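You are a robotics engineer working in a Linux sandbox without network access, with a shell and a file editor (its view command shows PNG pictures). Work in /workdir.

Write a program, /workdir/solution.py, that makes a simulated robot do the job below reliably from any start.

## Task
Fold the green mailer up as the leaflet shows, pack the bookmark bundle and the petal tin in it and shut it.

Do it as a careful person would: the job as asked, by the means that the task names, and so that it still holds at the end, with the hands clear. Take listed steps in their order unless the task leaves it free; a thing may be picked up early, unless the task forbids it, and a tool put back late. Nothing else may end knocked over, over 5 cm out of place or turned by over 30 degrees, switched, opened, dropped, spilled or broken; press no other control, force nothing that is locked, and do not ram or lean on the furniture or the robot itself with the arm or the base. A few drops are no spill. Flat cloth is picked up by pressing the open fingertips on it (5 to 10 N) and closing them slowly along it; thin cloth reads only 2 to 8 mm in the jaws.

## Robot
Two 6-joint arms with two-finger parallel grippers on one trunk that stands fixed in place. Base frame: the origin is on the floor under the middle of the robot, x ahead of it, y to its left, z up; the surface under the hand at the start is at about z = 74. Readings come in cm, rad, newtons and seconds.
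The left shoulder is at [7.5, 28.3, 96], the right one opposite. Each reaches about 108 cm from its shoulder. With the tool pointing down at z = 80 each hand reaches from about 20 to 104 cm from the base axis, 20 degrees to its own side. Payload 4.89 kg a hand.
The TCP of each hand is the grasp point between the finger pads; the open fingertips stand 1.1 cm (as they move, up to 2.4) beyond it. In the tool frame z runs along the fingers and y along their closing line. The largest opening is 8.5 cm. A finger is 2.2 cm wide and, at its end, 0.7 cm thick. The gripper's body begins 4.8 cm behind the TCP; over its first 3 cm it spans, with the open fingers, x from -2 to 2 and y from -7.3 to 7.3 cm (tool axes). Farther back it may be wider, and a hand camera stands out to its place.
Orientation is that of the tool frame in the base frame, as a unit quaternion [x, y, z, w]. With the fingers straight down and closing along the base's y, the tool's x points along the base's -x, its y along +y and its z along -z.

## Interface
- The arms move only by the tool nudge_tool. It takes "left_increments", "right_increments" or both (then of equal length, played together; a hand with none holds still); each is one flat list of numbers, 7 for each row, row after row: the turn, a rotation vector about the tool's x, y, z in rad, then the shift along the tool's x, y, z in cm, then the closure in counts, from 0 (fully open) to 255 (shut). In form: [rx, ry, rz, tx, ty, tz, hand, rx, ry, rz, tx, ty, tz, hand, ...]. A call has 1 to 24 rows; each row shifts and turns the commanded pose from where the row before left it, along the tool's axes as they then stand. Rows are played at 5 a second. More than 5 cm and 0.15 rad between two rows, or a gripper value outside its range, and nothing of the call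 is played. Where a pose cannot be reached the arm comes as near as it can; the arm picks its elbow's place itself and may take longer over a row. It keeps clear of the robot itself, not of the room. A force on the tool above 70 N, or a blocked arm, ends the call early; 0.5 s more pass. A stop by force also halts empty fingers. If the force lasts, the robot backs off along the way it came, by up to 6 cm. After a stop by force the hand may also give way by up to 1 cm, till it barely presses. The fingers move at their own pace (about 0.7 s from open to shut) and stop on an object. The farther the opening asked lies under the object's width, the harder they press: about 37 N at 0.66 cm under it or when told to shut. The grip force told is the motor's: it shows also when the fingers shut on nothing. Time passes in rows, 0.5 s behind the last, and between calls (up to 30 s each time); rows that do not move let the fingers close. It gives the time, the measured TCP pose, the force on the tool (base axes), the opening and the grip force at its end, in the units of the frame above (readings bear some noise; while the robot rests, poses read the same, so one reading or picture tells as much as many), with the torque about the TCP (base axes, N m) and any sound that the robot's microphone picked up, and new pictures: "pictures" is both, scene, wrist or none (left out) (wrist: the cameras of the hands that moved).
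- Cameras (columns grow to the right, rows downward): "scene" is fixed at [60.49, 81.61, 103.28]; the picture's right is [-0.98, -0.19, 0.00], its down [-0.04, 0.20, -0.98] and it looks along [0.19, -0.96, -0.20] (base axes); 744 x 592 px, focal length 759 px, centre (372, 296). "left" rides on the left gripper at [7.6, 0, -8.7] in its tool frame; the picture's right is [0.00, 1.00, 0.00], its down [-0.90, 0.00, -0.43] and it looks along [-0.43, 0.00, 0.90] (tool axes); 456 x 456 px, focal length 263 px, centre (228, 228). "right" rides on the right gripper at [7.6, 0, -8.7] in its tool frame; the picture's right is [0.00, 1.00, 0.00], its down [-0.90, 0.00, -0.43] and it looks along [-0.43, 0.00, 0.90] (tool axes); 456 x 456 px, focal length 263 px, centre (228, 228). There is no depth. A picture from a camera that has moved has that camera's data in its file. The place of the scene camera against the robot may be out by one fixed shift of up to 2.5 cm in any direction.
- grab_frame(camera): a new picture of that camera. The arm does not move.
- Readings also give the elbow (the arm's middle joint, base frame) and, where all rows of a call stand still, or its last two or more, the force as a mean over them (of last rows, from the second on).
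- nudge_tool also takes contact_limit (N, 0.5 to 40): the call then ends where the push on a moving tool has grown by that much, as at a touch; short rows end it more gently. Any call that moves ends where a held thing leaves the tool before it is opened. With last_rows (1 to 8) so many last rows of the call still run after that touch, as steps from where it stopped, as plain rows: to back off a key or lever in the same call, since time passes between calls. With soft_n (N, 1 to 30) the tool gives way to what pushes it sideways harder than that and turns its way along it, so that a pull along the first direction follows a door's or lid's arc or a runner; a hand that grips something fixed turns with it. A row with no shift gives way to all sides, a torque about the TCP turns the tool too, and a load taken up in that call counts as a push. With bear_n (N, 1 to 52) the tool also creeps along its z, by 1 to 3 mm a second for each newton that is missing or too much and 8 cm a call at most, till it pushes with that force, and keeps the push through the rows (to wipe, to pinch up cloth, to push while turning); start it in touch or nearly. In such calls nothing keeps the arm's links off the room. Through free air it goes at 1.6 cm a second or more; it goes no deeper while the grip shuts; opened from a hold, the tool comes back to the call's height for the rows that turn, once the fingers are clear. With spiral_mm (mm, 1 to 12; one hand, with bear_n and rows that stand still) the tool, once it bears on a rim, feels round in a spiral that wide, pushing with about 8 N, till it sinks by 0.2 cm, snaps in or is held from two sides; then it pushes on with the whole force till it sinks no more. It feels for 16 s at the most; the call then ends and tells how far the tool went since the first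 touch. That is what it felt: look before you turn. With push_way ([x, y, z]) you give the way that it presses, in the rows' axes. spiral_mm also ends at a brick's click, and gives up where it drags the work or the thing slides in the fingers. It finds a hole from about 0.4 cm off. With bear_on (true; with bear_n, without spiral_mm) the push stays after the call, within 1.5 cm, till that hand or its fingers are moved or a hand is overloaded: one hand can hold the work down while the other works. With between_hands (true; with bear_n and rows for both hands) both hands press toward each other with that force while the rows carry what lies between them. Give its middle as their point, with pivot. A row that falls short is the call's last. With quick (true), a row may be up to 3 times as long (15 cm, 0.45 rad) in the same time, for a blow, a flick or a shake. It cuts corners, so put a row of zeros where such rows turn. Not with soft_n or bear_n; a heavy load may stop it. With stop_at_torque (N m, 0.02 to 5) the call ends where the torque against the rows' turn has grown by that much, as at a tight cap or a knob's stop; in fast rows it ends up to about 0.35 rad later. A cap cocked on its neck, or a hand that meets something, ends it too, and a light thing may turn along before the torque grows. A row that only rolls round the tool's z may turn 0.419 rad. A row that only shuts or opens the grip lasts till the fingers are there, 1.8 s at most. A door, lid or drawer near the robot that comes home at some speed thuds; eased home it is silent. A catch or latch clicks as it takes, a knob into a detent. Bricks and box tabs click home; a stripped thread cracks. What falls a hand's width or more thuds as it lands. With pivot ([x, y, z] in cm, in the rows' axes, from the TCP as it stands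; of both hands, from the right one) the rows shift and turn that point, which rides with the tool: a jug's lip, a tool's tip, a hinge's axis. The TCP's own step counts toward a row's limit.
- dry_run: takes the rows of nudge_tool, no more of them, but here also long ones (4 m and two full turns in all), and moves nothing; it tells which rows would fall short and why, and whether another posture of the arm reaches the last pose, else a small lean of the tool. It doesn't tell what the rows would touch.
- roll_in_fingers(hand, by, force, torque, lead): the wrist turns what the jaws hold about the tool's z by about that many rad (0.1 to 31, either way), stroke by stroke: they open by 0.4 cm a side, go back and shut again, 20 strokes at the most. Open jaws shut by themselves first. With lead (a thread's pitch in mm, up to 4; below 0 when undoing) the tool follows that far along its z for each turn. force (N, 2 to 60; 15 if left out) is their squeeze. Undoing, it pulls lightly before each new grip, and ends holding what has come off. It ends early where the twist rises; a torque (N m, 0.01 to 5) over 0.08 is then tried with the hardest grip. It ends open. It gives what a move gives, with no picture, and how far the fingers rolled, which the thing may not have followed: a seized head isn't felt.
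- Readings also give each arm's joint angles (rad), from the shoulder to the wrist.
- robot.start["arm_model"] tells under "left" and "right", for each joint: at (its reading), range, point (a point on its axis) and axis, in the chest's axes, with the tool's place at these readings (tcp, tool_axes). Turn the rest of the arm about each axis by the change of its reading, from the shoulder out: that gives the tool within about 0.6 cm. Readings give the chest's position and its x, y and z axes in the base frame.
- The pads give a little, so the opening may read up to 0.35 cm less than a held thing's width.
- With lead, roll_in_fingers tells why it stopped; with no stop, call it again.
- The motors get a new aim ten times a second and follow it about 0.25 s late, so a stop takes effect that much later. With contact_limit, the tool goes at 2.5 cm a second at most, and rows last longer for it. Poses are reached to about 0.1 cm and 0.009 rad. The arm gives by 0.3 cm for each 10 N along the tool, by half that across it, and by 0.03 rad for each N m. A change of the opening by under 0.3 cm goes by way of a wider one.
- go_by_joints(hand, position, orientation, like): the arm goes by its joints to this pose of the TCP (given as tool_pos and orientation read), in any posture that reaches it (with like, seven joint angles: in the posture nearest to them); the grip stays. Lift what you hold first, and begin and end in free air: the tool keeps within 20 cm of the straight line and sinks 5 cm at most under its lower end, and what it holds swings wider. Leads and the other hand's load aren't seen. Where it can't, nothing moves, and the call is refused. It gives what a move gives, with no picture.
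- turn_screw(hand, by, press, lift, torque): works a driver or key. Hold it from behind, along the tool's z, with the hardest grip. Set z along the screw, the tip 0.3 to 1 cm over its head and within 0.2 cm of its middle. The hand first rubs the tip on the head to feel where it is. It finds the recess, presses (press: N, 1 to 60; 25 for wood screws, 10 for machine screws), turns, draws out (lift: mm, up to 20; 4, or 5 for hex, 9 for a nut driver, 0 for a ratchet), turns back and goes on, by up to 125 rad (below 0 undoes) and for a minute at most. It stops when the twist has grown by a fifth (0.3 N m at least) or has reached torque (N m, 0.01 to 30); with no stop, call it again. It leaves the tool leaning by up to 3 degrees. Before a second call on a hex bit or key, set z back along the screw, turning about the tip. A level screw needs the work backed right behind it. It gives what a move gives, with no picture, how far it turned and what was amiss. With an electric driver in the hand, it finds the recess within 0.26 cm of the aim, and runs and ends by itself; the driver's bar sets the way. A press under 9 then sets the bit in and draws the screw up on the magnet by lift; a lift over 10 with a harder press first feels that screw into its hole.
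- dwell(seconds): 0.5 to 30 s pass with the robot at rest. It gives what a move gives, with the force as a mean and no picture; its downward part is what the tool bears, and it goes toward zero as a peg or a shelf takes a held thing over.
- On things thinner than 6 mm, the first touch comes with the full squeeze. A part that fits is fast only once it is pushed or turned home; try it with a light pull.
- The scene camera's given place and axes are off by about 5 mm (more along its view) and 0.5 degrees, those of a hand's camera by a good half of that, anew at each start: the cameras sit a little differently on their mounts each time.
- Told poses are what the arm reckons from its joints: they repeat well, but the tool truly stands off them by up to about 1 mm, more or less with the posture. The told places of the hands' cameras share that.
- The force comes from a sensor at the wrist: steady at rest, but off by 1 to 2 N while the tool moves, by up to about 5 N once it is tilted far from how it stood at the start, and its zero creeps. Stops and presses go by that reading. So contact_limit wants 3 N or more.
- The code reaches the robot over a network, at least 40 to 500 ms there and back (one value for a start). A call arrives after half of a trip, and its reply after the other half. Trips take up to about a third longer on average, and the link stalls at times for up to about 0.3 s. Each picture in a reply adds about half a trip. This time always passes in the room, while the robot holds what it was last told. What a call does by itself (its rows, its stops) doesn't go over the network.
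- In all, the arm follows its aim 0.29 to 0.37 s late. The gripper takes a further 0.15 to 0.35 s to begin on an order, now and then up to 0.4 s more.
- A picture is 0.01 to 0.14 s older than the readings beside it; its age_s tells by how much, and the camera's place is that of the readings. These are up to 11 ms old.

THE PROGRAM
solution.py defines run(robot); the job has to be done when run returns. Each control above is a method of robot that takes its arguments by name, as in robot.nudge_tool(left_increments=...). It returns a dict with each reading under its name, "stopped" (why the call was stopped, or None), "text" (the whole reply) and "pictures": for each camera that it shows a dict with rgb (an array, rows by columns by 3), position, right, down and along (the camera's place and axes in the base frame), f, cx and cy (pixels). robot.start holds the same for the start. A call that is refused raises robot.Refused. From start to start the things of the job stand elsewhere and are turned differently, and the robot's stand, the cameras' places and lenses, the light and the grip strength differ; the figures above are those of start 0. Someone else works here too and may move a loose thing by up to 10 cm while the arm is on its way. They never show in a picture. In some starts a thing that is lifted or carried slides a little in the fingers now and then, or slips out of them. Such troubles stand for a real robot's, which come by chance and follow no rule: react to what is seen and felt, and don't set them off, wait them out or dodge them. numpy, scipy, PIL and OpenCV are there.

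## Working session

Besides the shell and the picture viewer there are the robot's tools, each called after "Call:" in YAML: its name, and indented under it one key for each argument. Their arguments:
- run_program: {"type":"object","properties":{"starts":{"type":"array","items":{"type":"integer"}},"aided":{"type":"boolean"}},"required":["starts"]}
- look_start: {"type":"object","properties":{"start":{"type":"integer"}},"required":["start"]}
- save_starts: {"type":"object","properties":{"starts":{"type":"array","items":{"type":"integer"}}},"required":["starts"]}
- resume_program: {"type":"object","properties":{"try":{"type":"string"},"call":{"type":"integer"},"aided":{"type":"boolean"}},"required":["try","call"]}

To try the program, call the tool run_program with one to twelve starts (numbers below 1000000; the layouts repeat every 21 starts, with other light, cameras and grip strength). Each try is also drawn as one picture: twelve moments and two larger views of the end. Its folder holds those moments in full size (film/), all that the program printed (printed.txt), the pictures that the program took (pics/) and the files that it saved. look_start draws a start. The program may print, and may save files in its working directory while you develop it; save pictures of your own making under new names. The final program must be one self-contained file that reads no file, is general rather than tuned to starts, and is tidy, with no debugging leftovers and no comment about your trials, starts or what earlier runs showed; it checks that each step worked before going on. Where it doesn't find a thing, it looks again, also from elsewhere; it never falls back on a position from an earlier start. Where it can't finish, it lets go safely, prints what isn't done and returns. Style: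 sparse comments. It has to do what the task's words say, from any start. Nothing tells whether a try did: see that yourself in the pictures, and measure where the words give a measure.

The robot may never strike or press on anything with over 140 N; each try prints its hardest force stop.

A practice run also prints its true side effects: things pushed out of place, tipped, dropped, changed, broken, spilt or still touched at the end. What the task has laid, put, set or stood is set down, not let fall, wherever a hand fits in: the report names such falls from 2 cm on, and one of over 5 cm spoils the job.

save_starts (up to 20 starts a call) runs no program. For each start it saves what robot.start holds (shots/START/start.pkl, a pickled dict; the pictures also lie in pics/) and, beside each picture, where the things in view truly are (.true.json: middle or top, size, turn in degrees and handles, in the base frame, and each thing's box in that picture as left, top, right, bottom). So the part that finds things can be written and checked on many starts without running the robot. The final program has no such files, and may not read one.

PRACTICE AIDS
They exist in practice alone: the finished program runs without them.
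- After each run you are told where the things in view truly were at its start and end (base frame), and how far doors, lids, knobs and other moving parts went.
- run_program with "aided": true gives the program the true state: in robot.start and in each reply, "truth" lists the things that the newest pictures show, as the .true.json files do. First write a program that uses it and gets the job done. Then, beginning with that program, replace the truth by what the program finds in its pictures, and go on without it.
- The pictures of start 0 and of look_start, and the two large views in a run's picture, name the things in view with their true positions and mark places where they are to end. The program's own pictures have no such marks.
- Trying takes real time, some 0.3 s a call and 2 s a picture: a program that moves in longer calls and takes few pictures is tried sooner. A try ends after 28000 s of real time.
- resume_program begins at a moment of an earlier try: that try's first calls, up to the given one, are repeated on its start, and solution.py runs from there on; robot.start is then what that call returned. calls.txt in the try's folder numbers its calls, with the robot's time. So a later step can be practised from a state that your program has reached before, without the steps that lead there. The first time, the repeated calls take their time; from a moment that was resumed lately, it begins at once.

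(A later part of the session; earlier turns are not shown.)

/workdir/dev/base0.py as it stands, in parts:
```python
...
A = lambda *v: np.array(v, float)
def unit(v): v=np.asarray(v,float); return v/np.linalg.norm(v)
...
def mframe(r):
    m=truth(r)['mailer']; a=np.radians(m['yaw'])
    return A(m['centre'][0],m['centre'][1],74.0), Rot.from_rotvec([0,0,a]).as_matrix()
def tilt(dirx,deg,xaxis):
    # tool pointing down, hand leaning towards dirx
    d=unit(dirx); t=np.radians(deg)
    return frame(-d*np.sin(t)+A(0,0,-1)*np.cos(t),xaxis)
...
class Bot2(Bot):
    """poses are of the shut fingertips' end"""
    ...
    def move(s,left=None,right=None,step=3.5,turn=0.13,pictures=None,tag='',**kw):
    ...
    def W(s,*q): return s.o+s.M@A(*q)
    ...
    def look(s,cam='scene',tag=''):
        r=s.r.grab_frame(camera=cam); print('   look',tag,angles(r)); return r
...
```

```bash
cd /workdir; dev/last 400
```

```text
 NOTE ['left hand out of reach, approached as far as the arm can: row 12 (row 12: joint 3 at its end (1 is at the shoulder); short by 0.5 cm and 0.0 rad)']
3s l at [-2.4 3.96 12.08] err [0. 0. 0.] F [-0.96 -0.88 -0.7 ] gap 5.25 r at [ 5.04 -13.03 12.02] err [0. 0. 0.] F [ 1.07 0.13 -1.4 ] gap 0.00 
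5s l at [-2.08 3.88 1.61] err [-0.08 -0.12 0.11] F [-0.9 -0.28 -0.8 ] gap 5.25 r at [ 2.48 -12.96 1.52] err [-0.02 0.04 0.02] F [ 1.02 0.35 -0.8 ] gap 0.00 
7s l at [-2.03 3.93 0.49] err [-0.03 -0.07 1.09] F [-3.38 -4.89 21.8 ] gap 5.15 r at [ 2.43 -13.05 0.2 ] err [-0.07 -0.05 0.05] F [ 1.42 -0.48 -0.4 ] gap 0.00 
9s in r at [ 2.4 -12.14 0.19] err [-0.1 -0.04 0.04] F [ 1.11 -0.5 -0.6 ] gap 0.00 M [71.0, -3.9, 74.1] yaw -75.0 tilt 0 | BW=0 FW=-0 LBE=0 LFE=-0 LLW=0 LOW=0 LWT=-0 lid=-0 RBE=0 RFE=-0 RLW=-0 ROW=0
12s 30 r at [ 2.47 -11.42 2.86] err [-0.03 -0.03 0.04] F [ 0.68 -0.18 -1.6 ] gap 0.00 M [71.0, -3.9, 74.1] yaw -75.0 tilt 0 | BW=0 FW=-0 LBE=0 LFE=-0 LLW=0 LOW=0 LWT=-0 lid=-0 RBE=0 RFE=-0 RLW=-0 ROW=0
15s 60 r at [ 2.47 -9.44 4.76] err [-0.03 -0.02 -0.02] F [ 1.18 -0.63 -0.7 ] gap 0.00 M [71.0, -3.9, 74.1] yaw -75.0 tilt 0 | BW=0 FW=-0 LBE=0 LFE=-0 LLW=0 LOW=0 LWT=-0 lid=-0 RBE=0 RFE=-0 RLW=-0 ROW=0
17s 90 r at [ 2.37 -6.92 3.52] err [-0.13 -0.02 0.02] F [0.64 0.45 0. ] gap 0.00 M [71.0, -3.9, 74.1] yaw -75.0 tilt 0 | BW=0 FW=-0 LBE=0 LFE=-0 LLW=0 LOW=0 LWT=-0 lid=-0 RBE=0 RFE=-0 ROW=0 RWT=-0
20s rel r at [ 2.46 -14.03 1.03] err [-0.04 -0.03 0.03] F [ 0.41 -0.42 -0.8 ] gap 0.00 M [71.0, -3.9, 74.1] yaw -75.0 tilt 0 | BW=0 FW=-0 LBE=0 LFE=-0 LLW=0 LOW=0 LWT=-0 lid=-0 RBE=0 RFE=-0 RLW=-0 ROW=0
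```

```bash
cd /workdir; cat dev/base0.py > solution.py; cat >> solution.py <<'EOF'
def run(robot):
    b=Bot2(robot)
    b.o,b.M=mframe(robot.start); M=b.M; W=b.W
    RR=M@tilt(A(0,-1,0),0,A(0,-1,0))
    RL=M@tilt(A(0,1,0),28,A(0,-1,0))
    b.move(left=[(W(-2,3,9),RL,60)],right=[(W(5,-13,12),RR,255)])
    b.move(left=[(W(-2,3,1.5),)],right=[(W(2.5,-13,1.5),)])
    b.move(left=[(W(-2,3,-.8),)],right=[(W(2.5,-13,-0.03),)],step=.4)
    b.move(right=[(W(2.5,-12.1,-0.03),)],step=.2,tag='in',pictures='scene')
    arc=lambda a,r:W(2.5,-5.65-1.1-r*np.cos(np.radians(a)),-.03+r*np.sin(np.radians(a)))
    b.move(right=[(arc(a,5.35),) for a in range(3,31,3)],tag='30',pictures='scene')
    b.move(right=[(arc(a,5.35),) for a in range(33,61,3)],tag='60',pictures='scene')
    b.move(right=[(W(2.5,-6.9,3.5),)],step=.3,tag='90',pictures='scene')
    b.move(right=[(W(2.5,-9,3),),(W(2.5,-14,1),)],step=1,tag='rel',pictures='scene')
EOF
```

```text
(no output)
```

Call:
run_program:
  starts: [4]
  aided: true

```text
start 4: the program ran to its end; ended at 20 s after 8 calls; force stops 0; side effects: gift mailer is still touched; picture: runs/009_start4/film.png
truly, at the start (base frame, cm): green mailer middle [71.0, -3.9, 74.1], turned -75.0 degrees; bookmark bundle middle [91.1, 27.3, 74.8], turned -129.0 degrees; green mailer inside top [71.4, -3.8, 74.3], turned -75.0 degrees; petal tin middle [95.1, -18.8, 74.9], turned -4.0 degrees; green mailer right front ear middle [65.9, -17.2, 74.1], turned to -0.0 degrees (shut 90.0, open 0.0); green mailer front wall middle [62.7, -6.2, 74.1], turned to 0.0 degrees (shut 90.0, open 0.0); green mailer right outer wall middle [74.2, -15.8, 74.1], turned to -0.0 degrees (shut 90.0, open 0.0); green mailer right wall top middle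 [75.0, -18.9, 74.1], turned to 0.0 degrees (shut 90.0, open 0.0); green mailer right inner wall middle [75.9, -21.9, 74.1], turned to 0.0 degrees (shut 90.0, open 0.0); green mailer right back ear middle [82.1, -12.8, 74.1], turned to 0.0 degrees (shut 90.0, open 0.0); green mailer left front ear middle [59.8, 4.9, 74.1], turned to -0.0 degrees (shut 90.0, open 0.0); green mailer back wall middle [79.2, -1.7, 74.1], turned to -0.0 degrees (shut 90.0, open 0.0); green mailer left inner wall middle [66.1, 14.1, 74.1], turned to 0.0 degrees (shut 90.0, open 0.0); green mailer left outer wall middle [67.7, 7.9, 74.1], turned to -0.0 degrees (shut 90.0, open 0.0); green mailer left wall top middle [66.9, 11.0, 74.1], turned to 0.0 degrees (shut 90.0, open 0.0); green mailer left back ear middle [76.1, 9.3, 74.1], turned to 0.0 degrees (shut 90.0, open 0.0)
truly, at the end (base frame, cm): green mailer middle [71.4, -3.9, 74.1], turned -74.0 degrees; bookmark bundle middle [91.1, 27.3, 74.8], turned -129.0 degrees; green mailer inside top [71.8, -3.7, 74.3], turned -74.0 degrees; petal tin middle [95.1, -18.8, 74.9], turned -4.0 degrees; green mailer back wall middle [79.6, -1.5, 74.2], turned to 0.2 degrees (shut 90.0, open 0.0); green mailer front wall middle [63.2, -6.2, 74.5], turned to 6.5 degrees (shut 90.0, open 0.0); green mailer left back ear middle [76.3, 9.5, 74.2], turned to 0.1 degrees (shut 90.0, open 0.0); green mailer left outer wall middle [68.0, 7.9, 74.2], turned to 0.6 degrees (shut 90.0, open 0.0); green mailer right front ear middle [66.4, -17.2, 74.5], turned to -0.0 degrees (shut 90.0, open 0.0); green mailer lid middle [87.7, 0.8, 74.2], turned to -0.1 degrees (shut 90.0, open 0.0); green mailer left wall top middle [67.1, 11.0, 74.2], turned to -0.0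 degrees (shut 90.0, open 0.0); green mailer right outer wall middle [74.7, -15.6, 74.2], turned to 0.3 degrees (shut 90.0, open 0.0); green mailer left front ear middle [60.1, 4.9, 74.5], turned to -0.0 degrees (shut 90.0, open 0.0); green mailer left lid wing middle [84.9, 10.7, 74.2], turned to 0.0 degrees (shut 90.0, open 0.0); green mailer left inner wall middle [66.3, 14.1, 74.2], turned to -0.0 degrees (shut 90.0, open 0.0); green mailer right lid wing middle [90.6, -9.1, 74.2], turned to -0.0 degrees (shut 90.0, open 0.0)
truly, parts that move: green mailer right front ear turns from 90 (shut) to 0 (open) degrees: -0 at the start, -0 to -0 on the way, -0 at the end; green mailer front wall turns from 90 (shut) to 0 (open) degrees: 0 at the start, 0 to 13.1 on the way, 6.5 at the end; green mailer right outer wall turns from 90 (shut) to 0 (open) degrees: -0 at the start, -0 to 0.4 on the way, 0.3 at the end; green mailer right wall top turns from 90 (shut) to 0 (open) degrees: 0 at the start, 0 to 0 on the way, -0 at the end; green mailer right inner wall turns from 90 (shut) to 0 (open) degrees: 0 at the start, 0 to 0 on the way, 0 at the end; green mailer right back ear turns from 90 (shut) to 0 (open) degrees: 0 at the start, 0 to 0 on the way, 0 at the end; green mailer left front ear turns from 90 (shut) to 0 (open) degrees: -0 at the start, -0 to -0 on the way, -0 at the end; green mailer back wall turns from 90 (shut) to 0 (open) degrees: -0 at the start, -0 to 3.9 on the way, 0.2 at the end
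```

```bash
cd /workdir; dev/last 400 | sed -E 's/ [A-Za-z]+=-?0\b//g'
```

```text
3s l at [-2. 2.94 9.01] err [ 0. -0.06 0.01] F [-0.93 -0.78 -0.7 ] gap 6.53 r at [ 5.04 -13. 11.99] err [ 0.04 0. -0.01] F [ 0.41 -0.42 -0.8 ] gap 0.00 
5s l at [-1.93 2.95 1.52] err [ 0.07 -0.05 0.02] F [-1. -0.25 -0.5 ] gap 6.53 r at [ 2.53 -12.93 1.53] err [0.03 0.07 0.03] F [ 0.36 -0.2 -0.3 ] gap 0.00 
7s l at [-1.93 2.93 0.14] err [ 0.07 -0.07 0.94] F [-3.36 -5.21 20.3 ] gap 6.73 r at [ 2.53 -13.02 -0.01] err [ 0.03 -0.02 0.02] F [ 0.42 -0.73 0.2 ] gap 0.00 
8s in r at [ 2.6 -12.41 0. ] err [ 0.1 -0.31 0.03] F [ 1.84 -7.43 1.4 ] gap 0.00 M [71.1, -3.9, 74.1] yaw -75.0 tilt 0 |
12s 30 r at [ 2.6 -11.86 2.5 ] err [ 0.1 -0.48 -0.14] F [ 3.63 -11.95 -1.6 ] gap 0.00 M [71.3, -3.9, 74.5] yaw -74.0 tilt 4 | BW=4 FW=13 LOW=1
15s 60 r at [ 2.55 -9.44 4.6 ] err [ 0.05 -0.02 -0. ] F [ 0.42 -1.15 -0.3 ] gap 0.00 M [71.4, -3.9, 74.1] yaw -74.0 tilt 0 | FW=6 LOW=1
17s 90 r at [ 2.51 -6.95 3.52] err [ 0.01 -0.05 0.02] F [ 0.07 -0.12 0.5 ] gap 0.00 M [71.4, -3.9, 74.1] yaw -74.0 tilt 0 | FW=6 LOW=1
20s rel r at [ 2.55 -14.02 1.08] err [ 0.05 -0.02 0.08] F [-0.23 -0.46 -0.3 ] gap 0.00 M [71.4, -3.9, 74.1] yaw -74.0 tilt 0 | FW=6 LOW=1
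```

```bash
cd /workdir; sed -i "s/ | sed 's\/  \*\/ \/g'/ | sed 's\/  *\/ \/g' | sed -E 's\/ [A-Za-z]+=-?0\\\\b\/\/g'/" dev/last; cat dev/last; cat dev/base0.py > solution.py; cat >> solution.py <<'EOF'
def run(robot):
    b=Bot2(robot)
    b.o,b.M=mframe(robot.start); M=b.M; W=b.W
    RR=M@tilt(A(0,-1,0),0,A(0,-1,0))
    RL=M@tilt(A(0,1,0),40,A(0,1,0))
    RL=M@tilt(A(0,1,0),40,A(0,-1,0))
    b.move(left=[(W(-3,-2.5,9),RL,60)],right=[(W(5,-13,12),RR,255)])
    b.move(left=[(W(-3,-2.5,1.5),)],right=[(W(2.5,-13,1.5),)])
    b.move(left=[(W(-3,-2.5,-.8),)],right=[(W(2.5,-13,-0.03),)],step=.4)
    b.move(right=[(W(2.5,-12.1,-0.03),)],step=.2,tag='in',pictures='scene')
    arc=lambda a,r:W(2.5,-5.65-1.1-r*np.cos(np.radians(a)),-.03+r*np.sin(np.radians(a)))
    b.move(right=[(arc(a,5.35),) for a in range(3,16,3)]+[(arc(15,5.35),)]*3,tag='15',pictures='scene')
    b.move(right=[(arc(a,5.35),) for a in range(18,31,3)]+[(arc(30,5.35),)]*3,tag='30',pictures='scene')
    b.move(right=[(arc(a,5.35),) for a in range(33,61,3)]+[(arc(60,5.35),)]*3,tag='60',pictures='scene')
    b.move(right=[(W(2.5,-7.9,3.5),)],step=.3,tag='80',pictures='scene')
    b.move(right=[(W(2.5,-9,3),),(W(2.5,-14,1),)],step=1,tag='rel',pictures='scene')
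    robot.dwell(seconds=10); b.look(tag='10s')
    b.move(left=[(W(-3,-2.5,1.5),),(W(-7,1,1.5),),(W(-7,1,-.8),)],step=1)
    for a in (90,110,130,150,165):
        t=np.radians(a); h=min(3,4.5*np.sin(t)); q=W(6,-5.65-1.1-h/np.tan(t)-.15/np.sin(t),h)
        b.move(right=[(W(6,-14,1),),(W(6,-9,2.5),),(W(6,-7,3),),(q,),(q,),(q,),(q,)],step=.7,tag=str(a),pictures='scene')
        b.move(right=[(W(6,-7,3),),(W(6,-14,3),)],step=1.5,tag='rel',pictures='scene')
    robot.dwell(seconds=10); b.look(tag='10s')
    robot.dwell(seconds=30); b.look(tag='40s')
EOF
```

```text
#!/bin/bash
d=$(ls -d /workdir/runs/*/ | tail -1); f=$(find $d -name log.txt | head -1); grep -v "commanded pose now lies" $f | sed 's/  */ /g' | sed -E 's/ [A-Za-z]+=-?0\b//g' | cut -c1-${1:-230}
```

Call:
run_program:
  starts: [4]
  aided: true

```text
start 4: the program ran to its end; ended at 111 s after 26 calls; force stops 0; side effects: none; picture: runs/010_start4/film.png
truly, at the start (base frame, cm): green mailer middle [71.0, -3.9, 74.1], turned -75.0 degrees; bookmark bundle middle [91.1, 27.3, 74.8], turned -129.0 degrees; green mailer inside top [71.4, -3.8, 74.3], turned -75.0 degrees; petal tin middle [95.1, -18.8, 74.9], turned -4.0 degrees; green mailer right front ear middle [65.9, -17.2, 74.1], turned to -0.0 degrees (shut 90.0, open 0.0); green mailer front wall middle [62.7, -6.2, 74.1], turned to 0.0 degrees (shut 90.0, open 0.0); green mailer right outer wall middle [74.2, -15.8, 74.1], turned to -0.0 degrees (shut 90.0, open 0.0); green mailer right wall top middle [75.0, -18.9, 74.1], turned to 0.0 degrees (shut 90.0, open 0.0); green mailer right inner wall middle [75.9, -21.9, 74.1], turned to 0.0 degrees (shut 90.0, open 0.0); green mailer right back ear middle [82.1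, -12.8, 74.1], turned to 0.0 degrees (shut 90.0, open 0.0); green mailer left front ear middle [59.8, 4.9, 74.1], turned to -0.0 degrees (shut 90.0, open 0.0); green mailer back wall middle [79.2, -1.7, 74.1], turned to -0.0 degrees (shut 90.0, open 0.0); green mailer left inner wall middle [66.1, 14.1, 74.1], turned to 0.0 degrees (shut 90.0, open 0.0); green mailer left outer wall middle [67.7, 7.9, 74.1], turned to -0.0 degrees (shut 90.0, open 0.0); green mailer left wall top middle [66.9, 11.0, 74.1], turned to 0.0 degrees (shut 90.0, open 0.0); green mailer left back ear middle [76.1, 9.3, 74.1], turned to 0.0 degrees (shut 90.0, open 0.0)
truly, at the end (base frame, cm): green mailer middle [71.2, -3.9, 74.2], turned -74.0 degrees; bookmark bundle middle [91.1, 27.3, 74.8], turned -129.0 degrees; petal tin middle [95.1, -18.8, 74.9], turned -4.0 degrees; green mailer front wall middle [63.0, -6.2, 74.2], turned to 0.0 degrees (shut 90.0, open 0.0); green mailer left outer wall middle [67.8, 7.9, 74.2], turned to 0.4 degrees (shut 90.0, open 0.0); green mailer right front ear middle [66.2, -17.2, 74.2], turned to 0.0 degrees (shut 90.0, open 0.0); green mailer back wall middle [79.4, -1.6, 74.2], turned to 0.0 degrees (shut 90.0, open 0.0); green mailer left front ear middle [60.0, 4.9, 74.2], turned to 0.0 degrees (shut 90.0, open 0.0); green mailer left wall top middle [67.0, 11.0, 74.2], turned to -0.0 degrees (shut 90.0, open 0.0); green mailer left back ear middle [76.2, 9.5, 74.2], turned to 0.0 degrees (shut 90.0, open 0.0); green mailer right outer wall middle [74.5, -15.7, 74.2], turned to 0.1 degrees (shut 90.0, open 0.0); green mailer left inner wall middle [66.1, 14.1, 74.2], turned to -0.0 degrees (shut 90.0, open 0.0); green mailer right back ear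 middle [82.4, -12.6, 74.2], turned to 0.0 degrees (shut 90.0, open 0.0); green mailer right wall top middle [75.4, -18.8, 74.2], turned to -0.0 degrees (shut 90.0, open 0.0); green mailer lid middle [87.5, 0.7, 74.2], turned to -0.0 degrees (shut 90.0, open 0.0); green mailer left lid wing middle [84.8, 10.7, 74.2], turned to -0.0 degrees (shut 90.0, open 0.0)
truly, parts that move: green mailer right front ear turns from 90 (shut) to 0 (open) degrees: -0 at the start, -0 to -0 on the way, 0 at the end; green mailer front wall turns from 90 (shut) to 0 (open) degrees: 0 at the start, 0 to 0 on the way, 0 at the end; green mailer right outer wall turns from 90 (shut) to 0 (open) degrees: -0 at the start, -0 to 0.2 on the way, 0.1 at the end; green mailer right wall top turns from 90 (shut) to 0 (open) degrees: 0 at the start, 0 to 0 on the way, -0 at the end; green mailer right inner wall turns from 90 (shut) to 0 (open) degrees: 0 at the start, 0 to 0 on the way, -0 at the end; green mailer right back ear turns from 90 (shut) to 0 (open) degrees: 0 at the start, 0 to 0 on the way, 0 at the end; green mailer left front ear turns from 90 (shut) to 0 (open) degrees: -0 at the start, -0 to -0 on the way, 0 at the end; green mailer back wall turns from 90 (shut) to 0 (open) degrees: -0 at the start, -0 to 0.1 on the way, 0 at the end
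```

```bash
cd /workdir; dev/last 400
```

```text
3s l at [-2.97 -2.55 9.04] err [ 0.03 -0.05 0.04] F [-1.52 -1.04 -1.2 ] gap 6.53 r at [ 5.02 -12.99 12. ] err [0.02 0.01 0. ] F [ 0.24 -0.27 -0.8 ] gap 0.00 
5s l at [-3. -2.49 1.52] err [-0. 0.01 0.02] F [-1.1 -0.64 -0.7 ] gap 6.53 r at [ 2.52 -12.95 1.53] err [0.02 0.05 0.03] F [0.1 0.39 0. ] gap 0.00 
7s l at [-2.95 -2.52 0.4 ] err [ 0.05 -0.02 1.2 ] F [-4.35 -8.88 28.5 ] gap 6.73 r at [ 2.49 -13.05 0.02] err [-0.01 -0.05 0.05] F [ 0.26 -0.59 0.3 ] gap 0.00 
8s in r at [ 2.59 -12.44 -0.01] err [ 0.09 -0.34 0.02] F [ 2.23 -7.12 2.2 ] gap 0.00 M [71.1, -3.9, 74.1] yaw -74.0 tilt 0 |
11s 15 r at [ 2.54 -11.93 1.43] err [ 0.04 -0.02 0.08] F [ 0.48 -0.54 -0.6 ] gap 0.00 M [71.2, -3.9, 74.1] yaw -74.0 tilt 0 |
13s 30 r at [ 2.52 -11.36 2.74] err [0.02 0.02 0.1 ] F [-0.08 -0.29 -0.5 ] gap 0.00 M [71.2, -3.9, 74.1] yaw -74.0 tilt 0 |
16s 60 r at [ 2.51 -9.48 4.64] err [ 0.01 -0.06 0.04] F [ 0.81 -0.84 0.9 ] gap 0.00 M [71.2, -3.9, 74.1] yaw -74.0 tilt 0 |
19s 80 r at [ 2.5 -7.95 3.5 ] err [ 0. -0.05 0. ] F [ 1.52 -0.51 -0.7 ] gap 0.00 M [71.2, -3.9, 74.1] yaw -74.0 tilt 0 |
21s rel r at [ 2.48 -13.97 1.02] err [-0.02 0.03 0.02] F [ 0.12 -0.34 0.2 ] gap 0.00 M [71.2, -3.9, 74.1] yaw -74.0 tilt 0 |
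 look 10s M [71.2, -3.9, 74.1] yaw -74.0 tilt 0 |
 NOTE ['stopped in row 5 (left hand): the held thing left the tool; the commanded pose is now the measured one']
33s l at [-2.97 -2.43 1.13] err [0. 0. 0.] F [-1.59 -0.51 -0.4 ] gap 6.44 
38s 90 r at [ 6.05 -6.86 3.05] err [0.05 0.04 0.05] F [ 0.33 -0.71 -0.3 ] gap 0.00 M [71.2, -3.9, 74.2] yaw -74.0 tilt 0 |
40s rel r at [ 5.97 -13.9 3.08] err [-0.03 0.1 0.08] F [ 1.24 -0.02 0. ] gap 0.00 M [71.2, -3.9, 74.2] yaw -74.0 tilt 0 |
44s 110 r at [ 5.99 -5.71 3.12] err [-0.01 0.1 0.12] F [ 0.43 -0.32 -0.3 ] gap 0.00 M [71.2, -3.9, 74.2] yaw -74.0 tilt 0 |
46s rel r at [ 5.97 -13.92 3.08] err [-0.03 0.08 0.08] F [ 1.11 -0.09 -1.1 ] gap 0.00 M [71.2, -3.9, 74.2] yaw -74.0 tilt 0 |
51s 130 r at [ 6.04 -4.31 3.06] err [0.04 0.12 0.06] F [-0.09 -1.11 -0.1 ] gap 0.00 M [71.2, -3.9, 74.2] yaw -74.0 tilt 0 |
54s rel r at [ 6.04 -13.92 3.05] err [0.04 0.08 0.05] F [ 1.11 -0.09 0.5 ] gap 0.00 M [71.2, -3.9, 74.2] yaw -74.0 tilt 0 |
59s 150 r at [ 6.01 -3.02 2.4 ] err [0.01 0.14 0.15] F [ 0.23 -0.68 0.1 ] gap 0.00 M [71.2, -3.9, 74.2] yaw -74.0 tilt 0 |
61s rel r at [ 6.01 -13.86 3.12] err [0.01 0.14 0.12] F [ 0.7 -0.08 0.1 ] gap 0.00 M [71.2, -3.9, 74.2] yaw -74.0 tilt 0 |
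67s 165 r at [ 5.99 -2.86 1.38] err [-0.01 0.13 0.22] F [ 1.22 -0.85 0.5 ] gap 0.00 M [71.2, -3.9, 74.2] yaw -74.0 tilt 0 |
69s rel r at [ 6.01 -13.84 3.17] err [0.01 0.16 0.17] F [ 0.39 -0.1 0.2 ] gap 0.00 M [71.2, -3.9, 74.2] yaw -74.0 tilt 0 |
 look 10s M [71.2, -3.9, 74.2] yaw -74.0 tilt 0 |
 look 40s M [71.2, -3.9, 74.2] yaw -74.0 tilt 0 |
```

```bash
cd /workdir; cat >> dev/base0.py <<'EOF'
def Rz(deg): return Rot.from_rotvec([0,0,np.radians(deg)]).as_matrix()
def pushpose(b,hinge,out,a,r,lean,along=0.0,half=1.1,xsign=1):
    """tip's upper edge touches the underside of a panel at angle a, r from its hinge"""
    out=unit(out); up=A(0,0,1); t=np.radians(a); ax=np.cross(up,out)
    c=np.asarray(hinge,float)+r*(out*np.cos(t)+up*np.sin(t))+0.15*(out*np.sin(t)-up*np.cos(t))+ax*along
    R=tilt(out,lean,out*xsign); front=-R[:,0]*xsign
    return b.o+b.M@(c-half*front), b.M@R
EOF
cat dev/base0.py > solution.py; cat >> solution.py <<'EOF'
def run(robot):
    b=Bot2(robot)
    b.o,b.M=mframe(robot.start); M=b.M; W=b.W
    RL=M@tilt(A(0,1,0),0,A(0,-1,0))
    b.move(left=[(W(0,3,9),RL,0),(W(0,3,0),)])
    b.move(left=[(W(0,3,-1.7),)],step=.4,tag='press')
    b.move(left=[(b.p['left']+A(-6.5,0,0),Rz(-15)@RL)],step=.5,turn=.03,tag='drag',pictures='scene')
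    b.move(left=[(b.p['left']+A(0,0,5),)],step=1,pictures='scene')
    if b.last['stopped']: b.move(left=[(b.p['left']+A(0,0,4),)],step=1,pictures='scene')
    b.o,b.M=mframe(b.last); M=b.M
    RL=M@tilt(A(0,1,0),30,A(0,-1,0))
    H=A(0,-5.65,.15); O=A(0,-1,0)
    pp=lambda a,r,l,al=3:pushpose(b,H,O,a,r,l,al)
    b.move(left=[(W(-3,-1.5,5),RL,60)],right=[(W(3,-16,8),pp(0,0,45)[1],255)])
    b.move(left=[(W(-3,-1.5,1.5),)],right=[(W(3,-16,-1.5),),pp(-8,4.5,45)])
    b.move(left=[(W(-3,-1.5,-.5),)],step=.4)
    for a in (5,10,15,25,45,70,90):
        l=45-a*.2
        b.move(right=[pp(x,4.5,45-x*.2) for x in np.linspace(a*.4,a,6)]+[pp(a,4.5,l)]*4,step=1,tag='to %d'%a,pictures='scene')
        b.move(right=[pp(x,4.5,45-x*.2) for x in np.linspace(a,a*.4-8,5)]+[pp(a*.4-8,4.5,45-(a*.4-8)*.2)]*4,step=1,tag='rel',pictures='scene')
    robot.dwell(seconds=20); b.look(tag='20s')
EOF
```

```text
(no output)
```

Call:
run_program:
  starts: [4]
  aided: true

```text
start 4: the program ran to its end; ended at 76 s after 23 calls; force stops 0; side effects: gift mailer is still touched; picture: runs/011_start4/film.png
truly, at the start (base frame, cm): green mailer middle [71.0, -3.9, 74.1], turned -75.0 degrees; bookmark bundle middle [91.1, 27.3, 74.8], turned -129.0 degrees; green mailer inside top [71.4, -3.8, 74.3], turned -75.0 degrees; petal tin middle [95.1, -18.8, 74.9], turned -4.0 degrees; green mailer right front ear middle [65.9, -17.2, 74.1], turned to -0.0 degrees (shut 90.0, open 0.0); green mailer front wall middle [62.7, -6.2, 74.1], turned to 0.0 degrees (shut 90.0, open 0.0); green mailer right outer wall middle [74.2, -15.8, 74.1], turned to -0.0 degrees (shut 90.0, open 0.0); green mailer right wall top middle [75.0, -18.9, 74.1], turned to 0.0 degrees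 (shut 90.0, open 0.0); green mailer right inner wall middle [75.9, -21.9, 74.1], turned to 0.0 degrees (shut 90.0, open 0.0); green mailer right back ear middle [82.1, -12.8, 74.1], turned to 0.0 degrees (shut 90.0, open 0.0); green mailer left front ear middle [59.8, 4.9, 74.1], turned to -0.0 degrees (shut 90.0, open 0.0); green mailer back wall middle [79.2, -1.7, 74.1], turned to -0.0 degrees (shut 90.0, open 0.0); green mailer left inner wall middle [66.1, 14.1, 74.1], turned to 0.0 degrees (shut 90.0, open 0.0); green mailer left outer wall middle [67.7, 7.9, 74.1], turned to -0.0 degrees (shut 90.0, open 0.0); green mailer left wall top middle [66.9, 11.0, 74.1], turned to 0.0 degrees (shut 90.0, open 0.0); green mailer left back ear middle [76.1, 9.3, 74.1], turned to 0.0 degrees (shut 90.0, open 0.0)
truly, at the end (base frame, cm): green mailer middle [66.3, -3.8, 74.1], turned -82.0 degrees; bookmark bundle middle [91.1, 27.3, 74.8], turned -129.0 degrees; petal tin middle [95.1, -18.8, 74.9], turned -4.0 degrees; green mailer front wall middle [58.5, -4.9, 75.9], turned to 38.6 degrees (shut 90.0, open 0.0); green mailer left outer wall middle [64.5, 8.3, 74.1], turned to 0.0 degrees (shut 90.0, open 0.0); green mailer right front ear middle [60.3, -16.3, 75.9], turned to 0.1 degrees (shut 90.0, open 0.0); green mailer back wall middle [74.8, -2.5, 74.1], turned to -0.0 degrees (shut 90.0, open 0.0); green mailer left front ear middle [56.9, 6.4, 75.9], turned to 0.3 degrees (shut 90.0, open 0.0); green mailer left wall top middle [64.1, 11.5, 74.2], turned to -0.0 degrees (shut 90.0, open 0.0); green mailer left back ear middle [73.0, 8.8, 74.2], turned to 0.3 degrees (shut 90.0, open 0.0); green mailer right outer wall middle [68.1, -15.9, 74.2], turned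 to 0.0 degrees (shut 90.0, open 0.0); green mailer left inner wall middle [63.6, 14.7, 74.2], turned to 0.0 degrees (shut 90.0, open 0.0); green mailer right back ear middle [76.3, -13.9, 74.2], turned to 0.2 degrees (shut 90.0, open 0.0); green mailer lid middle [83.1, -1.3, 74.2], turned to 0.1 degrees (shut 90.0, open 0.0); green mailer right wall top middle [68.6, -19.1, 74.2], turned to -0.0 degrees (shut 90.0, open 0.0); green mailer left lid wing middle [81.7, 8.9, 74.2], turned to 0.2 degrees (shut 90.0, open 0.0)
truly, parts that move: green mailer right front ear turns from 90 (shut) to 0 (open) degrees: -0 at the start, -0 to 0.1 on the way, 0.1 at the end; green mailer front wall turns from 90 (shut) to 0 (open) degrees: 0 at the start, 0 to 76.7 on the way, 38.6 at the end; green mailer right outer wall turns from 90 (shut) to 0 (open) degrees: -0 at the start, -0 to 0.1 on the way, 0 at the end; green mailer right wall top turns from 90 (shut) to 0 (open) degrees: 0 at the start, 0 to 0 on the way, -0 at the end; green mailer right inner wall turns from 90 (shut) to 0 (open) degrees: 0 at the start, 0 to 0 on the way, 0 at the end; green mailer right back ear turns from 90 (shut) to 0 (open) degrees: 0 at the start, 0 to 0.2 on the way, 0.2 at the end; green mailer left front ear turns from 90 (shut) to 0 (open) degrees: -0 at the start, -0 to 0.4 on the way, 0.3 at the end; green mailer back wall turns from 90 (shut) to 0 (open) degrees: -0 at the start, -0 to 0.2 on the way, -0 at the end
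```

```bash
cd /workdir; dev/last 400
```

```text
4s l at [0.05 2.98 0.03] err [ 0.05 -0.02 0.03] F [0.03 0.1 0.3 ] gap 8.51 
6s press l at [ 0.06 2.97 -1.04] err [ 0.06 -0.03 0.66] F [-2.11 -2.85 11.8 ] gap 8.55 
9s drag l at [-1.59 -3.17 -1.26] err [0.09 0.11 0.44] F [0.32 3.12 6.6 ] gap 8.71 M [65.5, -3.9, 74.1] yaw -82.0 tilt 0 |
11s l at [-1.69 -3.31 3.32] err [-0.01 -0.03 0.02] F [ 0.17 -0.15 -0.6 ] gap 8.51 M [65.5, -3.9, 74.1] yaw -82.0 tilt 0 |
13s l at [-2.99 -1.58 5.06] err [ 0.01 -0.08 0.06] F [-0.51 -0.74 -1.1 ] gap 6.53 r at [ 2.96 -16. 8.05] err [-0.04 -0. 0.05] F [ 3.98 2.47 -1.8 ] gap 0.00 
15s l at [-2.98 -1.55 1.51] err [ 0.02 -0.05 0.01] F [-0.83 -0.89 -0.6 ] gap 6.53 r at [ 3. -10.85 -1.39] err [0. 0.01 0.02] F [ 4.17 1.64 -1.9 ] gap 0.00 
16s l at [-2.96 -1.57 0.22] err [ 0.04 -0.07 0.72] F [-2.42 -5.72 17.1 ] gap 6.63 
19s to 5 r at [ 2.98 -10.99 -0.46] err [-0.02 -0.05 -0.09] F [ 5.33 0.56 -5.4 ] gap 0.00 M [66.2, -3.8, 74.1] yaw -82.0 tilt 0 | FW=8
22s rel r at [ 3.01 -10.91 -1.23] err [ 0.01 -0.04 0.04] F [ 4.07 1.65 -1.9 ] gap 0.00 M [66.2, -3.8, 74.1] yaw -82.0 tilt 0 | FW=1
24s to 10 r at [ 3. -11. -0.02] err [ 0. -0.09 -0.06] F [ 4.85 -0.68 -6.3 ] gap 0.00 M [66.2, -3.8, 74.1] yaw -82.0 tilt 0 | FW=12
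27s rel r at [ 2.97 -10.98 -1.09] err [-0.03 -0.08 0.01] F [ 3.81 2.7 -1.9 ] gap 0.00 M [66.2, -3.8, 74.1] yaw -82.0 tilt 0 | FW=2
30s to 15 r at [ 2.99 -10.91 0.36] err [-0.01 -0.06 -0.07] F [ 4.33 -1.52 -6. ] gap 0.00 M [66.3, -3.8, 74.1] yaw -82.0 tilt 0 | FW=15
32s rel r at [ 2.99 -11. -0.94] err [-0.01 -0.08 -0. ] F [ 4.35 2.22 -2.7 ] gap 0.00 M [66.3, -3.8, 74.1] yaw -82.0 tilt 0 | FW=2
35s to 25 r at [ 3.03 -10.76 1.1 ] err [ 0.03 -0.13 -0.11] F [ 3.65 -0.61 -6.5 ] gap 0.00 M [66.3, -3.8, 74.1] yaw -82.0 tilt 0 | FW=22
38s rel r at [ 2.97 -10.98 -0.63] err [-0.03 -0.04 -0.01] F [ 4.11 1.95 -2.3 ] gap 0.00 M [66.3, -3.8, 74.1] yaw -82.0 tilt 0 | FW=8
41s to 45 r at [ 3.03 -10.03 2.54] err [ 0.03 -0.21 -0.04] F [ 4.19 -1.8 -4. ] gap 0.00 M [66.3, -3.8, 74.1] yaw -82.0 tilt 0 | FW=38
44s rel r at [ 3. -10.95 -0.01] err [ 0. -0.04 -0.04] F [ 4.27 1.62 -2.4 ] gap 0.00 M [66.3, -3.8, 74.1] yaw -82.0 tilt 0 | FW=16
46s to 70 r at [ 2.98 -8.44 3.72] err [-0.02 -0.17 -0.04] F [ 2.64 -2.09 -4.5 ] gap 0.00 M [66.3, -3.8, 74.1] yaw -82.0 tilt 0 | FW=59
49s rel r at [ 3.05 -10.77 0.84] err [ 0.05 -0.01 0.01] F [ 3.49 1.13 -2.7 ] gap 0.00 M [66.3, -3.8, 74.1] yaw -82.0 tilt 0 | FW=28
52s to 90 r at [ 2.99 -6.94 4.08] err [-0.01 -0.16 -0.07] F [ 4.32 -3.03 -3. ] gap 0.00 M [66.3, -3.8, 74.1] yaw -82.0 tilt 0 | FW=77
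56s rel r at [ 2.99 -10.6 1.46] err [-0.01 -0.05 0.03] F [ 3.88 2.48 -2.3 ] gap 0.00 M [66.3, -3.8, 74.1] yaw -82.0 tilt 0 | FW=39
 look 20s M [66.3, -3.8, 74.1] yaw -82.0 tilt 0 | FW=39
```

```bash
cd /workdir; cat dev/base0.py > solution.py; cat >> solution.py <<'EOF'
def run(robot):
    b=Bot2(robot)
    b.o,b.M=mframe(robot.start); M=b.M; W=b.W
    b.grip={'left':60,'right':255}
    b.move(left=[(b.p['left']+A(0,0,3),)],step=1)
    b.move(left=[(b.p['left']+A(0,0,2),None,255)],step=1)
    RL=M@tilt(A(-1,0.6,0),25,A(0,-1,0))
    b.move(left=[(W(-7,2,4),RL),(W(-7,2,1),)])
    b.move(left=[(W(-7,2,-.5),)],step=.4)
    H=A(0,-5.65,.15); O=A(0,-1,0)
    ln=lambda a:np.interp(a,[0,90,130,180],[45,30,0,0])
    def pp(a,r=4.):
        if a<=130: return pushpose(b,H,O,a,r,ln(a),5)
        return pushpose(b,H,O,a,r,0,5,half=-1.1 if 0 else 1.1)
    for a in (110,130,150,165,178):
        b.move(right=[pp(x) for x in np.linspace(40,a,12)]+[pp(a)]*4,step=1,tag='to %d'%a,pictures='scene')
        b.move(right=[pp(x) for x in np.linspace(a,40,8)]+[pp(40)]*4,step=1.5,tag='rel',pictures='scene')
    robot.dwell(seconds=20); b.look(tag='20s')
    b.move(right=[(W(10,-20,12),)],left=[(W(-7,2,5),)])
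    b.o,b.M=mframe(b.look()); M=b.M
    RL=M@tilt(A(0,1,0),0,A(0,-1,0))
    b.move(left=[(W(0,3,9),RL,60),(W(0,3,0),)])
    b.move(left=[(W(0,3,-1.7),)],step=.4,tag='press')
    for k in range(3):
        b.move(left=[(b.p['left']+A(2,0,0),)],step=.4,turn=.03,tag='drag',pictures='scene')
    for k in range(3):
        b.move(left=[(b.p['left'],Rz(15)@b.R['left'])],step=.4,turn=.03,tag='turn',pictures='scene')
    for k in range(2):
        b.move(left=[(b.p['left']+A(0,4,0),)],step=.8,turn=.03,tag='drag',pictures='scene')
EOF
```

```text
(no output)
```

Call:
resume_program:
  try: "011_start4"
  call: 23
  aided: true

```text
start 4: the program ran to its end; ended at 167 s after 28 calls; force stops 1, the hardest at 70 N; side effects: none; picture: runs/012_start4/film.png
truly, at the start (base frame, cm): green mailer middle [71.0, -3.9, 74.1], turned -75.0 degrees; bookmark bundle middle [91.1, 27.3, 74.8], turned -129.0 degrees; green mailer inside top [71.4, -3.8, 74.3], turned -75.0 degrees; petal tin middle [95.1, -18.8, 74.9], turned -4.0 degrees; green mailer right front ear middle [65.9, -17.2, 74.1], turned to -0.0 degrees (shut 90.0, open 0.0); green mailer front wall middle [62.7, -6.2, 74.1], turned to 0.0 degrees (shut 90.0, open 0.0); green mailer right outer wall middle [74.2, -15.8, 74.1], turned to -0.0 degrees (shut 90.0, open 0.0); green mailer right wall top middle [75.0, -18.9, 74.1], turned to 0.0 degrees (shut 90.0, open 0.0); green mailer right inner wall middle [75.9, -21.9, 74.1], turned to 0.0 degrees (shut 90.0, open 0.0); green mailer right back ear middle [82.1, -12.8, 74.1], turned to 0.0 degrees (shut 90.0, open 0.0); green mailer left front ear middle [59.8, 4.9, 74.1], turned to -0.0 degrees (shut 90.0, open 0.0); green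 mailer back wall middle [79.2, -1.7, 74.1], turned to -0.0 degrees (shut 90.0, open 0.0); green mailer left inner wall middle [66.1, 14.1, 74.1], turned to 0.0 degrees (shut 90.0, open 0.0); green mailer left outer wall middle [67.7, 7.9, 74.1], turned to -0.0 degrees (shut 90.0, open 0.0); green mailer left wall top middle [66.9, 11.0, 74.1], turned to 0.0 degrees (shut 90.0, open 0.0); green mailer left back ear middle [76.1, 9.3, 74.1], turned to 0.0 degrees (shut 90.0, open 0.0)
truly, at the end (base frame, cm): green mailer middle [70.5, -3.7, 74.2], turned -70.0 degrees; bookmark bundle middle [91.1, 27.3, 74.8], turned -129.0 degrees; green mailer inside top [70.9, -3.5, 74.3], turned -70.0 degrees; petal tin middle [95.1, -18.8, 74.9], turned -4.0 degrees; green mailer left back ear middle [74.5, 10.0, 74.2], turned to 0.6 degrees (shut 90.0, open 0.0); green mailer back wall middle [78.5, -0.8, 74.2], turned to -0.0 degrees (shut 90.0, open 0.0); green mailer left outer wall middle [66.4, 7.9, 74.2], turned to 0.1 degrees (shut 90.0, open 0.0); green mailer left lid wing middle [83.1, 11.8, 74.2], turned to 0.2 degrees (shut 90.0, open 0.0); green mailer lid middle [86.4, 2.0, 74.2], turned to 0.0 degrees (shut 90.0, open 0.0); green mailer left wall top middle [65.3, 10.9, 74.2], turned to -0.0 degrees (shut 90.0, open 0.0); green mailer left inner wall middle [64.2, 13.9, 74.2], turned to -0.0 degrees (shut 90.0, open 0.0); green mailer left front ear middle [60.6, 5.0, 76.8], turned to -0.4 degrees (shut 90.0, open 0.0); green mailer front wall middle [64.5, -5.8, 76.9], turned to 75.4 degrees (shut 90.0, open 0.0); green mailer right back ear middle [82.3, -11.6, 74.2], turned to 0.3 degrees (shut 90.0, open 0.0); green mailer tuck flap middle [94.0, 4.7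, 74.2], turned to 0.0 degrees (shut 90.0, open 0.0); green mailer right lid wing middle [90.0, -7.7, 74.2], turned to 0.0 degrees (shut 90.0, open 0.0)
truly, parts that move: green mailer right front ear turns from 90 (shut) to 0 (open) degrees: -0 at the start, -10.8 to 0.1 on the way, -0.4 at the end; green mailer front wall turns from 90 (shut) to 0 (open) degrees: 0 at the start, 0 to 140.2 on the way, 75.4 at the end; green mailer right outer wall turns from 90 (shut) to 0 (open) degrees: -0 at the start, -0 to 0.1 on the way, 0 at the end; green mailer right wall top turns from 90 (shut) to 0 (open) degrees: 0 at the start, 0 to 0 on the way, -0 at the end; green mailer right inner wall turns from 90 (shut) to 0 (open) degrees: 0 at the start, 0 to 0 on the way, 0 at the end; green mailer right back ear turns from 90 (shut) to 0 (open) degrees: 0 at the start, 0 to 0.3 on the way, 0.3 at the end; green mailer left front ear turns from 90 (shut) to 0 (open) degrees: -0 at the start, -10.8 to 0.4 on the way, -0.4 at the end; green mailer back wall turns from 90 (shut) to 0 (open) degrees: -0 at the start, -0 to 0.2 on the way, -0 at the end
```

```bash
cd /workdir; dev/last 400
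```

```text
 NOTE ['stopped in row 3 (left hand): the held thing left the tool; the commanded pose is now the measured one']
78s l at [-3.06 -2.33 0.99] err [0. 0. 0.] F [-0.31 -0.76 -1.2 ] gap 6.53 
79s l at [-3.02 -2.33 3.06] err [ 0.03 -0.01 0.06] F [-0.31 -0.76 -1.4 ] gap 0.00 
81s l at [-7. 2.03 1.11] err [-0. 0.03 0.11] F [-0.81 0.01 -0.5 ] gap 0.00 
83s l at [-7. 2.01 0.49] err [-0. 0.01 0.99] F [-3.72 -7.05 20.2 ] gap 0.00 
87s to 110 r at [ 5.07 -5.58 3.66] err [ 0.07 -0.1 -0.01] F [ 3.92 -2.27 -1.7 ] gap 0.00 M [67.7, -4.1, 74.1] yaw -74.0 tilt 0 | FW=80
90s rel r at [ 5. -9.67 1.91] err [ 0. 0. -0.01] F [ 4.53 2.8 -1.9 ] gap 0.00 M [67.7, -4.0, 74.1] yaw -74.0 tilt 0 | FW=42
94s to 130 r at [ 4.97 -4.39 3.41] err [-0.03 -0.1 0.1 ] F [ 0.65 -4.74 0.9 ] gap 0.00 M [68.0, -4.1, 74.1] yaw -72.0 tilt 0 | FW=92
98s rel r at [ 4.95 -9.72 1.89] err [-0.05 -0.04 -0.03] F [ 4.01 1.96 -1.5 ] gap 0.00 M [68.1, -4.1, 74.1] yaw -72.0 tilt 0 | FW=48
103s to 150 r at [ 4.97 -3.51 2.45] err [-0.03 -0.15 0.17] F [ 1.48 -5.26 5.6 ] gap 0.00 M [68.1, -4.1, 74.1] yaw -71.0 tilt 0 | FW=111
107s rel r at [ 4.96 -9.67 1.88] err [-0.04 -0. -0.04] F [ 4.04 2.87 -1.5 ] gap 0.00 M [68.2, -4.1, 74.1] yaw -71.0 tilt 0 | FW=57
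112s to 165 r at [ 4.95 -2.97 1.69] err [-0.05 -0.05 0.36] F [ 0.08 -4.45 7.9 ] gap 0.00 M [68.2, -4.1, 74.1] yaw -71.0 tilt 0 | FW=130
115s rel r at [ 4.99 -9.71 1.92] err [-0.01 -0.03 -0.01] F [ 3.77 1.69 -2.3 ] gap 0.00 M [68.2, -4.1, 74.1] yaw -71.0 tilt 0 | FW=68
120s to 178 r at [ 4.92 -2.75 1.37] err [-0.08 0.01 0.93] F [ 0.42 -8.54 20.4 ] gap 0.00 M [68.2, -4.1, 74.1] yaw -71.0 tilt 0 | FW=140 LFE=-11 RFE=-11
123s rel r at [ 5.01 -9.68 1.99] err [ 0.01 -0. 0.06] F [ 3.48 1.73 -2.1 ] gap 0.00 M [68.2, -4.1, 74.1] yaw -71.0 tilt 0 | FW=76
 look 20s M [68.2, -4.1, 74.1] yaw -71.0 tilt 0 | FW=76
146s l at [-7.01 1.94 5.04] err [-0.01 -0.06 0.04] F [-1.16 0.37 -1.1 ] gap 0.00 r at [ 9.99 -19.97 11.94] err [-0.01 0.03 -0.06] F [ 3.76 1.59 -3.2 ] gap 0.00 
 look M [68.1, -4.1, 74.2] yaw -71.0 tilt 0 | FW=76
148s l at [0.06 2.99 0.13] err [ 0.06 -0.01 0.13] F [0.16 0.16 0.2 ] gap 6.57 
150s press l at [ 0.13 3.01 -0.46] err [0.13 0.01 1.24] F [-1.56 -3.91 22.4 ] gap 6.77 
 NOTE ['stops so far: 1, the hardest at 70 N', 'stopped in row 5 (left hand): the force on the tool passed its limit at 70 N (the readings are from after the stop); the commanded pose is now the measured one']
152s drag l at [ 0.46 3.95 -0.46] err [0. 0. 0.] F [ 0.05 -1.08 4.3 ] gap 6.57 M [69.0, -4.2, 74.1] yaw -71.0 tilt 0 | FW=76 LBE=1 LOW=1
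 NOTE ['stops so far: 1, the hardest at 70 N', 'stopped in row 5 (left hand): the held thing left the tool; the commanded pose is now the measured one']
154s drag l at [ 1.08 5.63 -0.32] err [0. 0. 0.] F [-0.72 0.67 2.9 ] gap 6.53 M [70.2, -4.1, 74.1] yaw -71.0 tilt 0 | FW=75 LBE=1
 NOTE ['stops so far: 1, the hardest at 70 N']
156s drag l at [ 1.71 7.5 -0.31] err [0. 0. 0.] F [-0.2 -0.57 0.2 ] gap 6.53 M [70.3, -4.1, 74.2] yaw -71.0 tilt 0 | FW=75 LBE=1
 NOTE ['stops so far: 1, the hardest at 70 N']
158s turn l at [ 1.72 7.48 -0.31] err [0. 0. 0.] F [ 0.09 -0.35 -0.1 ] gap 6.53 M [70.3, -4.1, 74.1] yaw -71.0 tilt 0 | FW=75 LBE=1
 NOTE ['stops so far: 1, the hardest at 70 N']
161s turn l at [ 1.72 7.47 -0.31] err [0. 0. 0.] F [0.22 0.03 0. ] gap 6.53 M [70.3, -4.1, 74.1] yaw -71.0 tilt 0 | FW=75 LBE=1
 NOTE ['stops so far: 1, the hardest at 70 N']
163s turn l at [ 1.73 7.44 -0.31] err [0. 0. 0.] F [-0.03 -0.09 0.3 ] gap 6.53 M [70.3, -4.1, 74.1] yaw -71.0 tilt 0 | FW=75 LBE=1
 NOTE ['stops so far: 1, the hardest at 70 N']
165s drag l at [-2.05 8.82 -0.31] err [0. 0. 0.] F [ 0.47 -0.16 -0.1 ] gap 6.53 M [70.4, -3.9, 74.2] yaw -70.0 tilt 0 | FW=75 LBE=1
 NOTE ['stops so far: 1, the hardest at 70 N']
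167s drag l at [-5.84 10.02 -0.31] err [0. 0. 0.] F [ 0.53 -0.29 0.2 ] gap 6.53 M [70.5, -3.7, 74.2] yaw -70.0 tilt 0 | FW=75 LBE=1
```

```bash
cd /workdir; cat dev/base0.py > solution.py; cat >> solution.py <<'EOF'
def run(robot):
    b=Bot2(robot)
    b.o,b.M=mframe(robot.start); M=b.M; W=b.W
    def here(h): return b.p[h]
    RL=M@tilt(A(0,1,0),0,A(0,-1,0))
    b.move(left=[(W(0,3,9),RL,0),(W(0,3,0),)])
    b.move(left=[(W(0,3,-1.4),)],step=.4,tag='press')
    for k in range(3):
        b.move(left=[(here('left')+A(1.5,0,0),)],step=.5,turn=.03,tag='drag',pictures='scene')
    for k in range(3):
        b.move(left=[(here('left'),Rz(-10)@b.R['left'])],step=.4,turn=.03,tag='turn',pictures='scene')
    b.move(left=[(here('left')+A(0,4,0),)],step=.8,turn=.03,tag='drag',pictures='scene')
    b.move(left=[(here('left')+A(0,0,3),)],step=1)
    b.move(left=[(here('left')+A(0,0,3),None,255)],step=1,pictures='scene')
    b.o,b.M=mframe(b.last); M=b.M
    RL=M@tilt(A(0,1,0),0,A(0,-1,0))
    b.move(left=[(W(0,3,3),RL,255),(W(0,3,1),)])
    b.move(left=[(W(0,3,-.2),)],step=.4,tag='press')
    for d in (A(-2,0,0),A(2,0,0),A(0,-2,0),A(0,2,0)):
        b.move(left=[(here('left')+d,)],step=.5,turn=.03,tag='drag',pictures='scene')
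    b.move(left=[(here('left')+A(0,0,5),)])
    b.move(left=[(A(75,30,78),),(A(75,30,75),)])
    b.move(left=[(A(75,30,73.5),)],step=.4,tag='table')
    for d in (A(-2,0,0),A(2,0,0),A(0,-2,0),A(0,2,0)):
        b.move(left=[(here('left')+d,)],step=.5,turn=.03,tag='slide')
EOF
```

```text
(no output)
```

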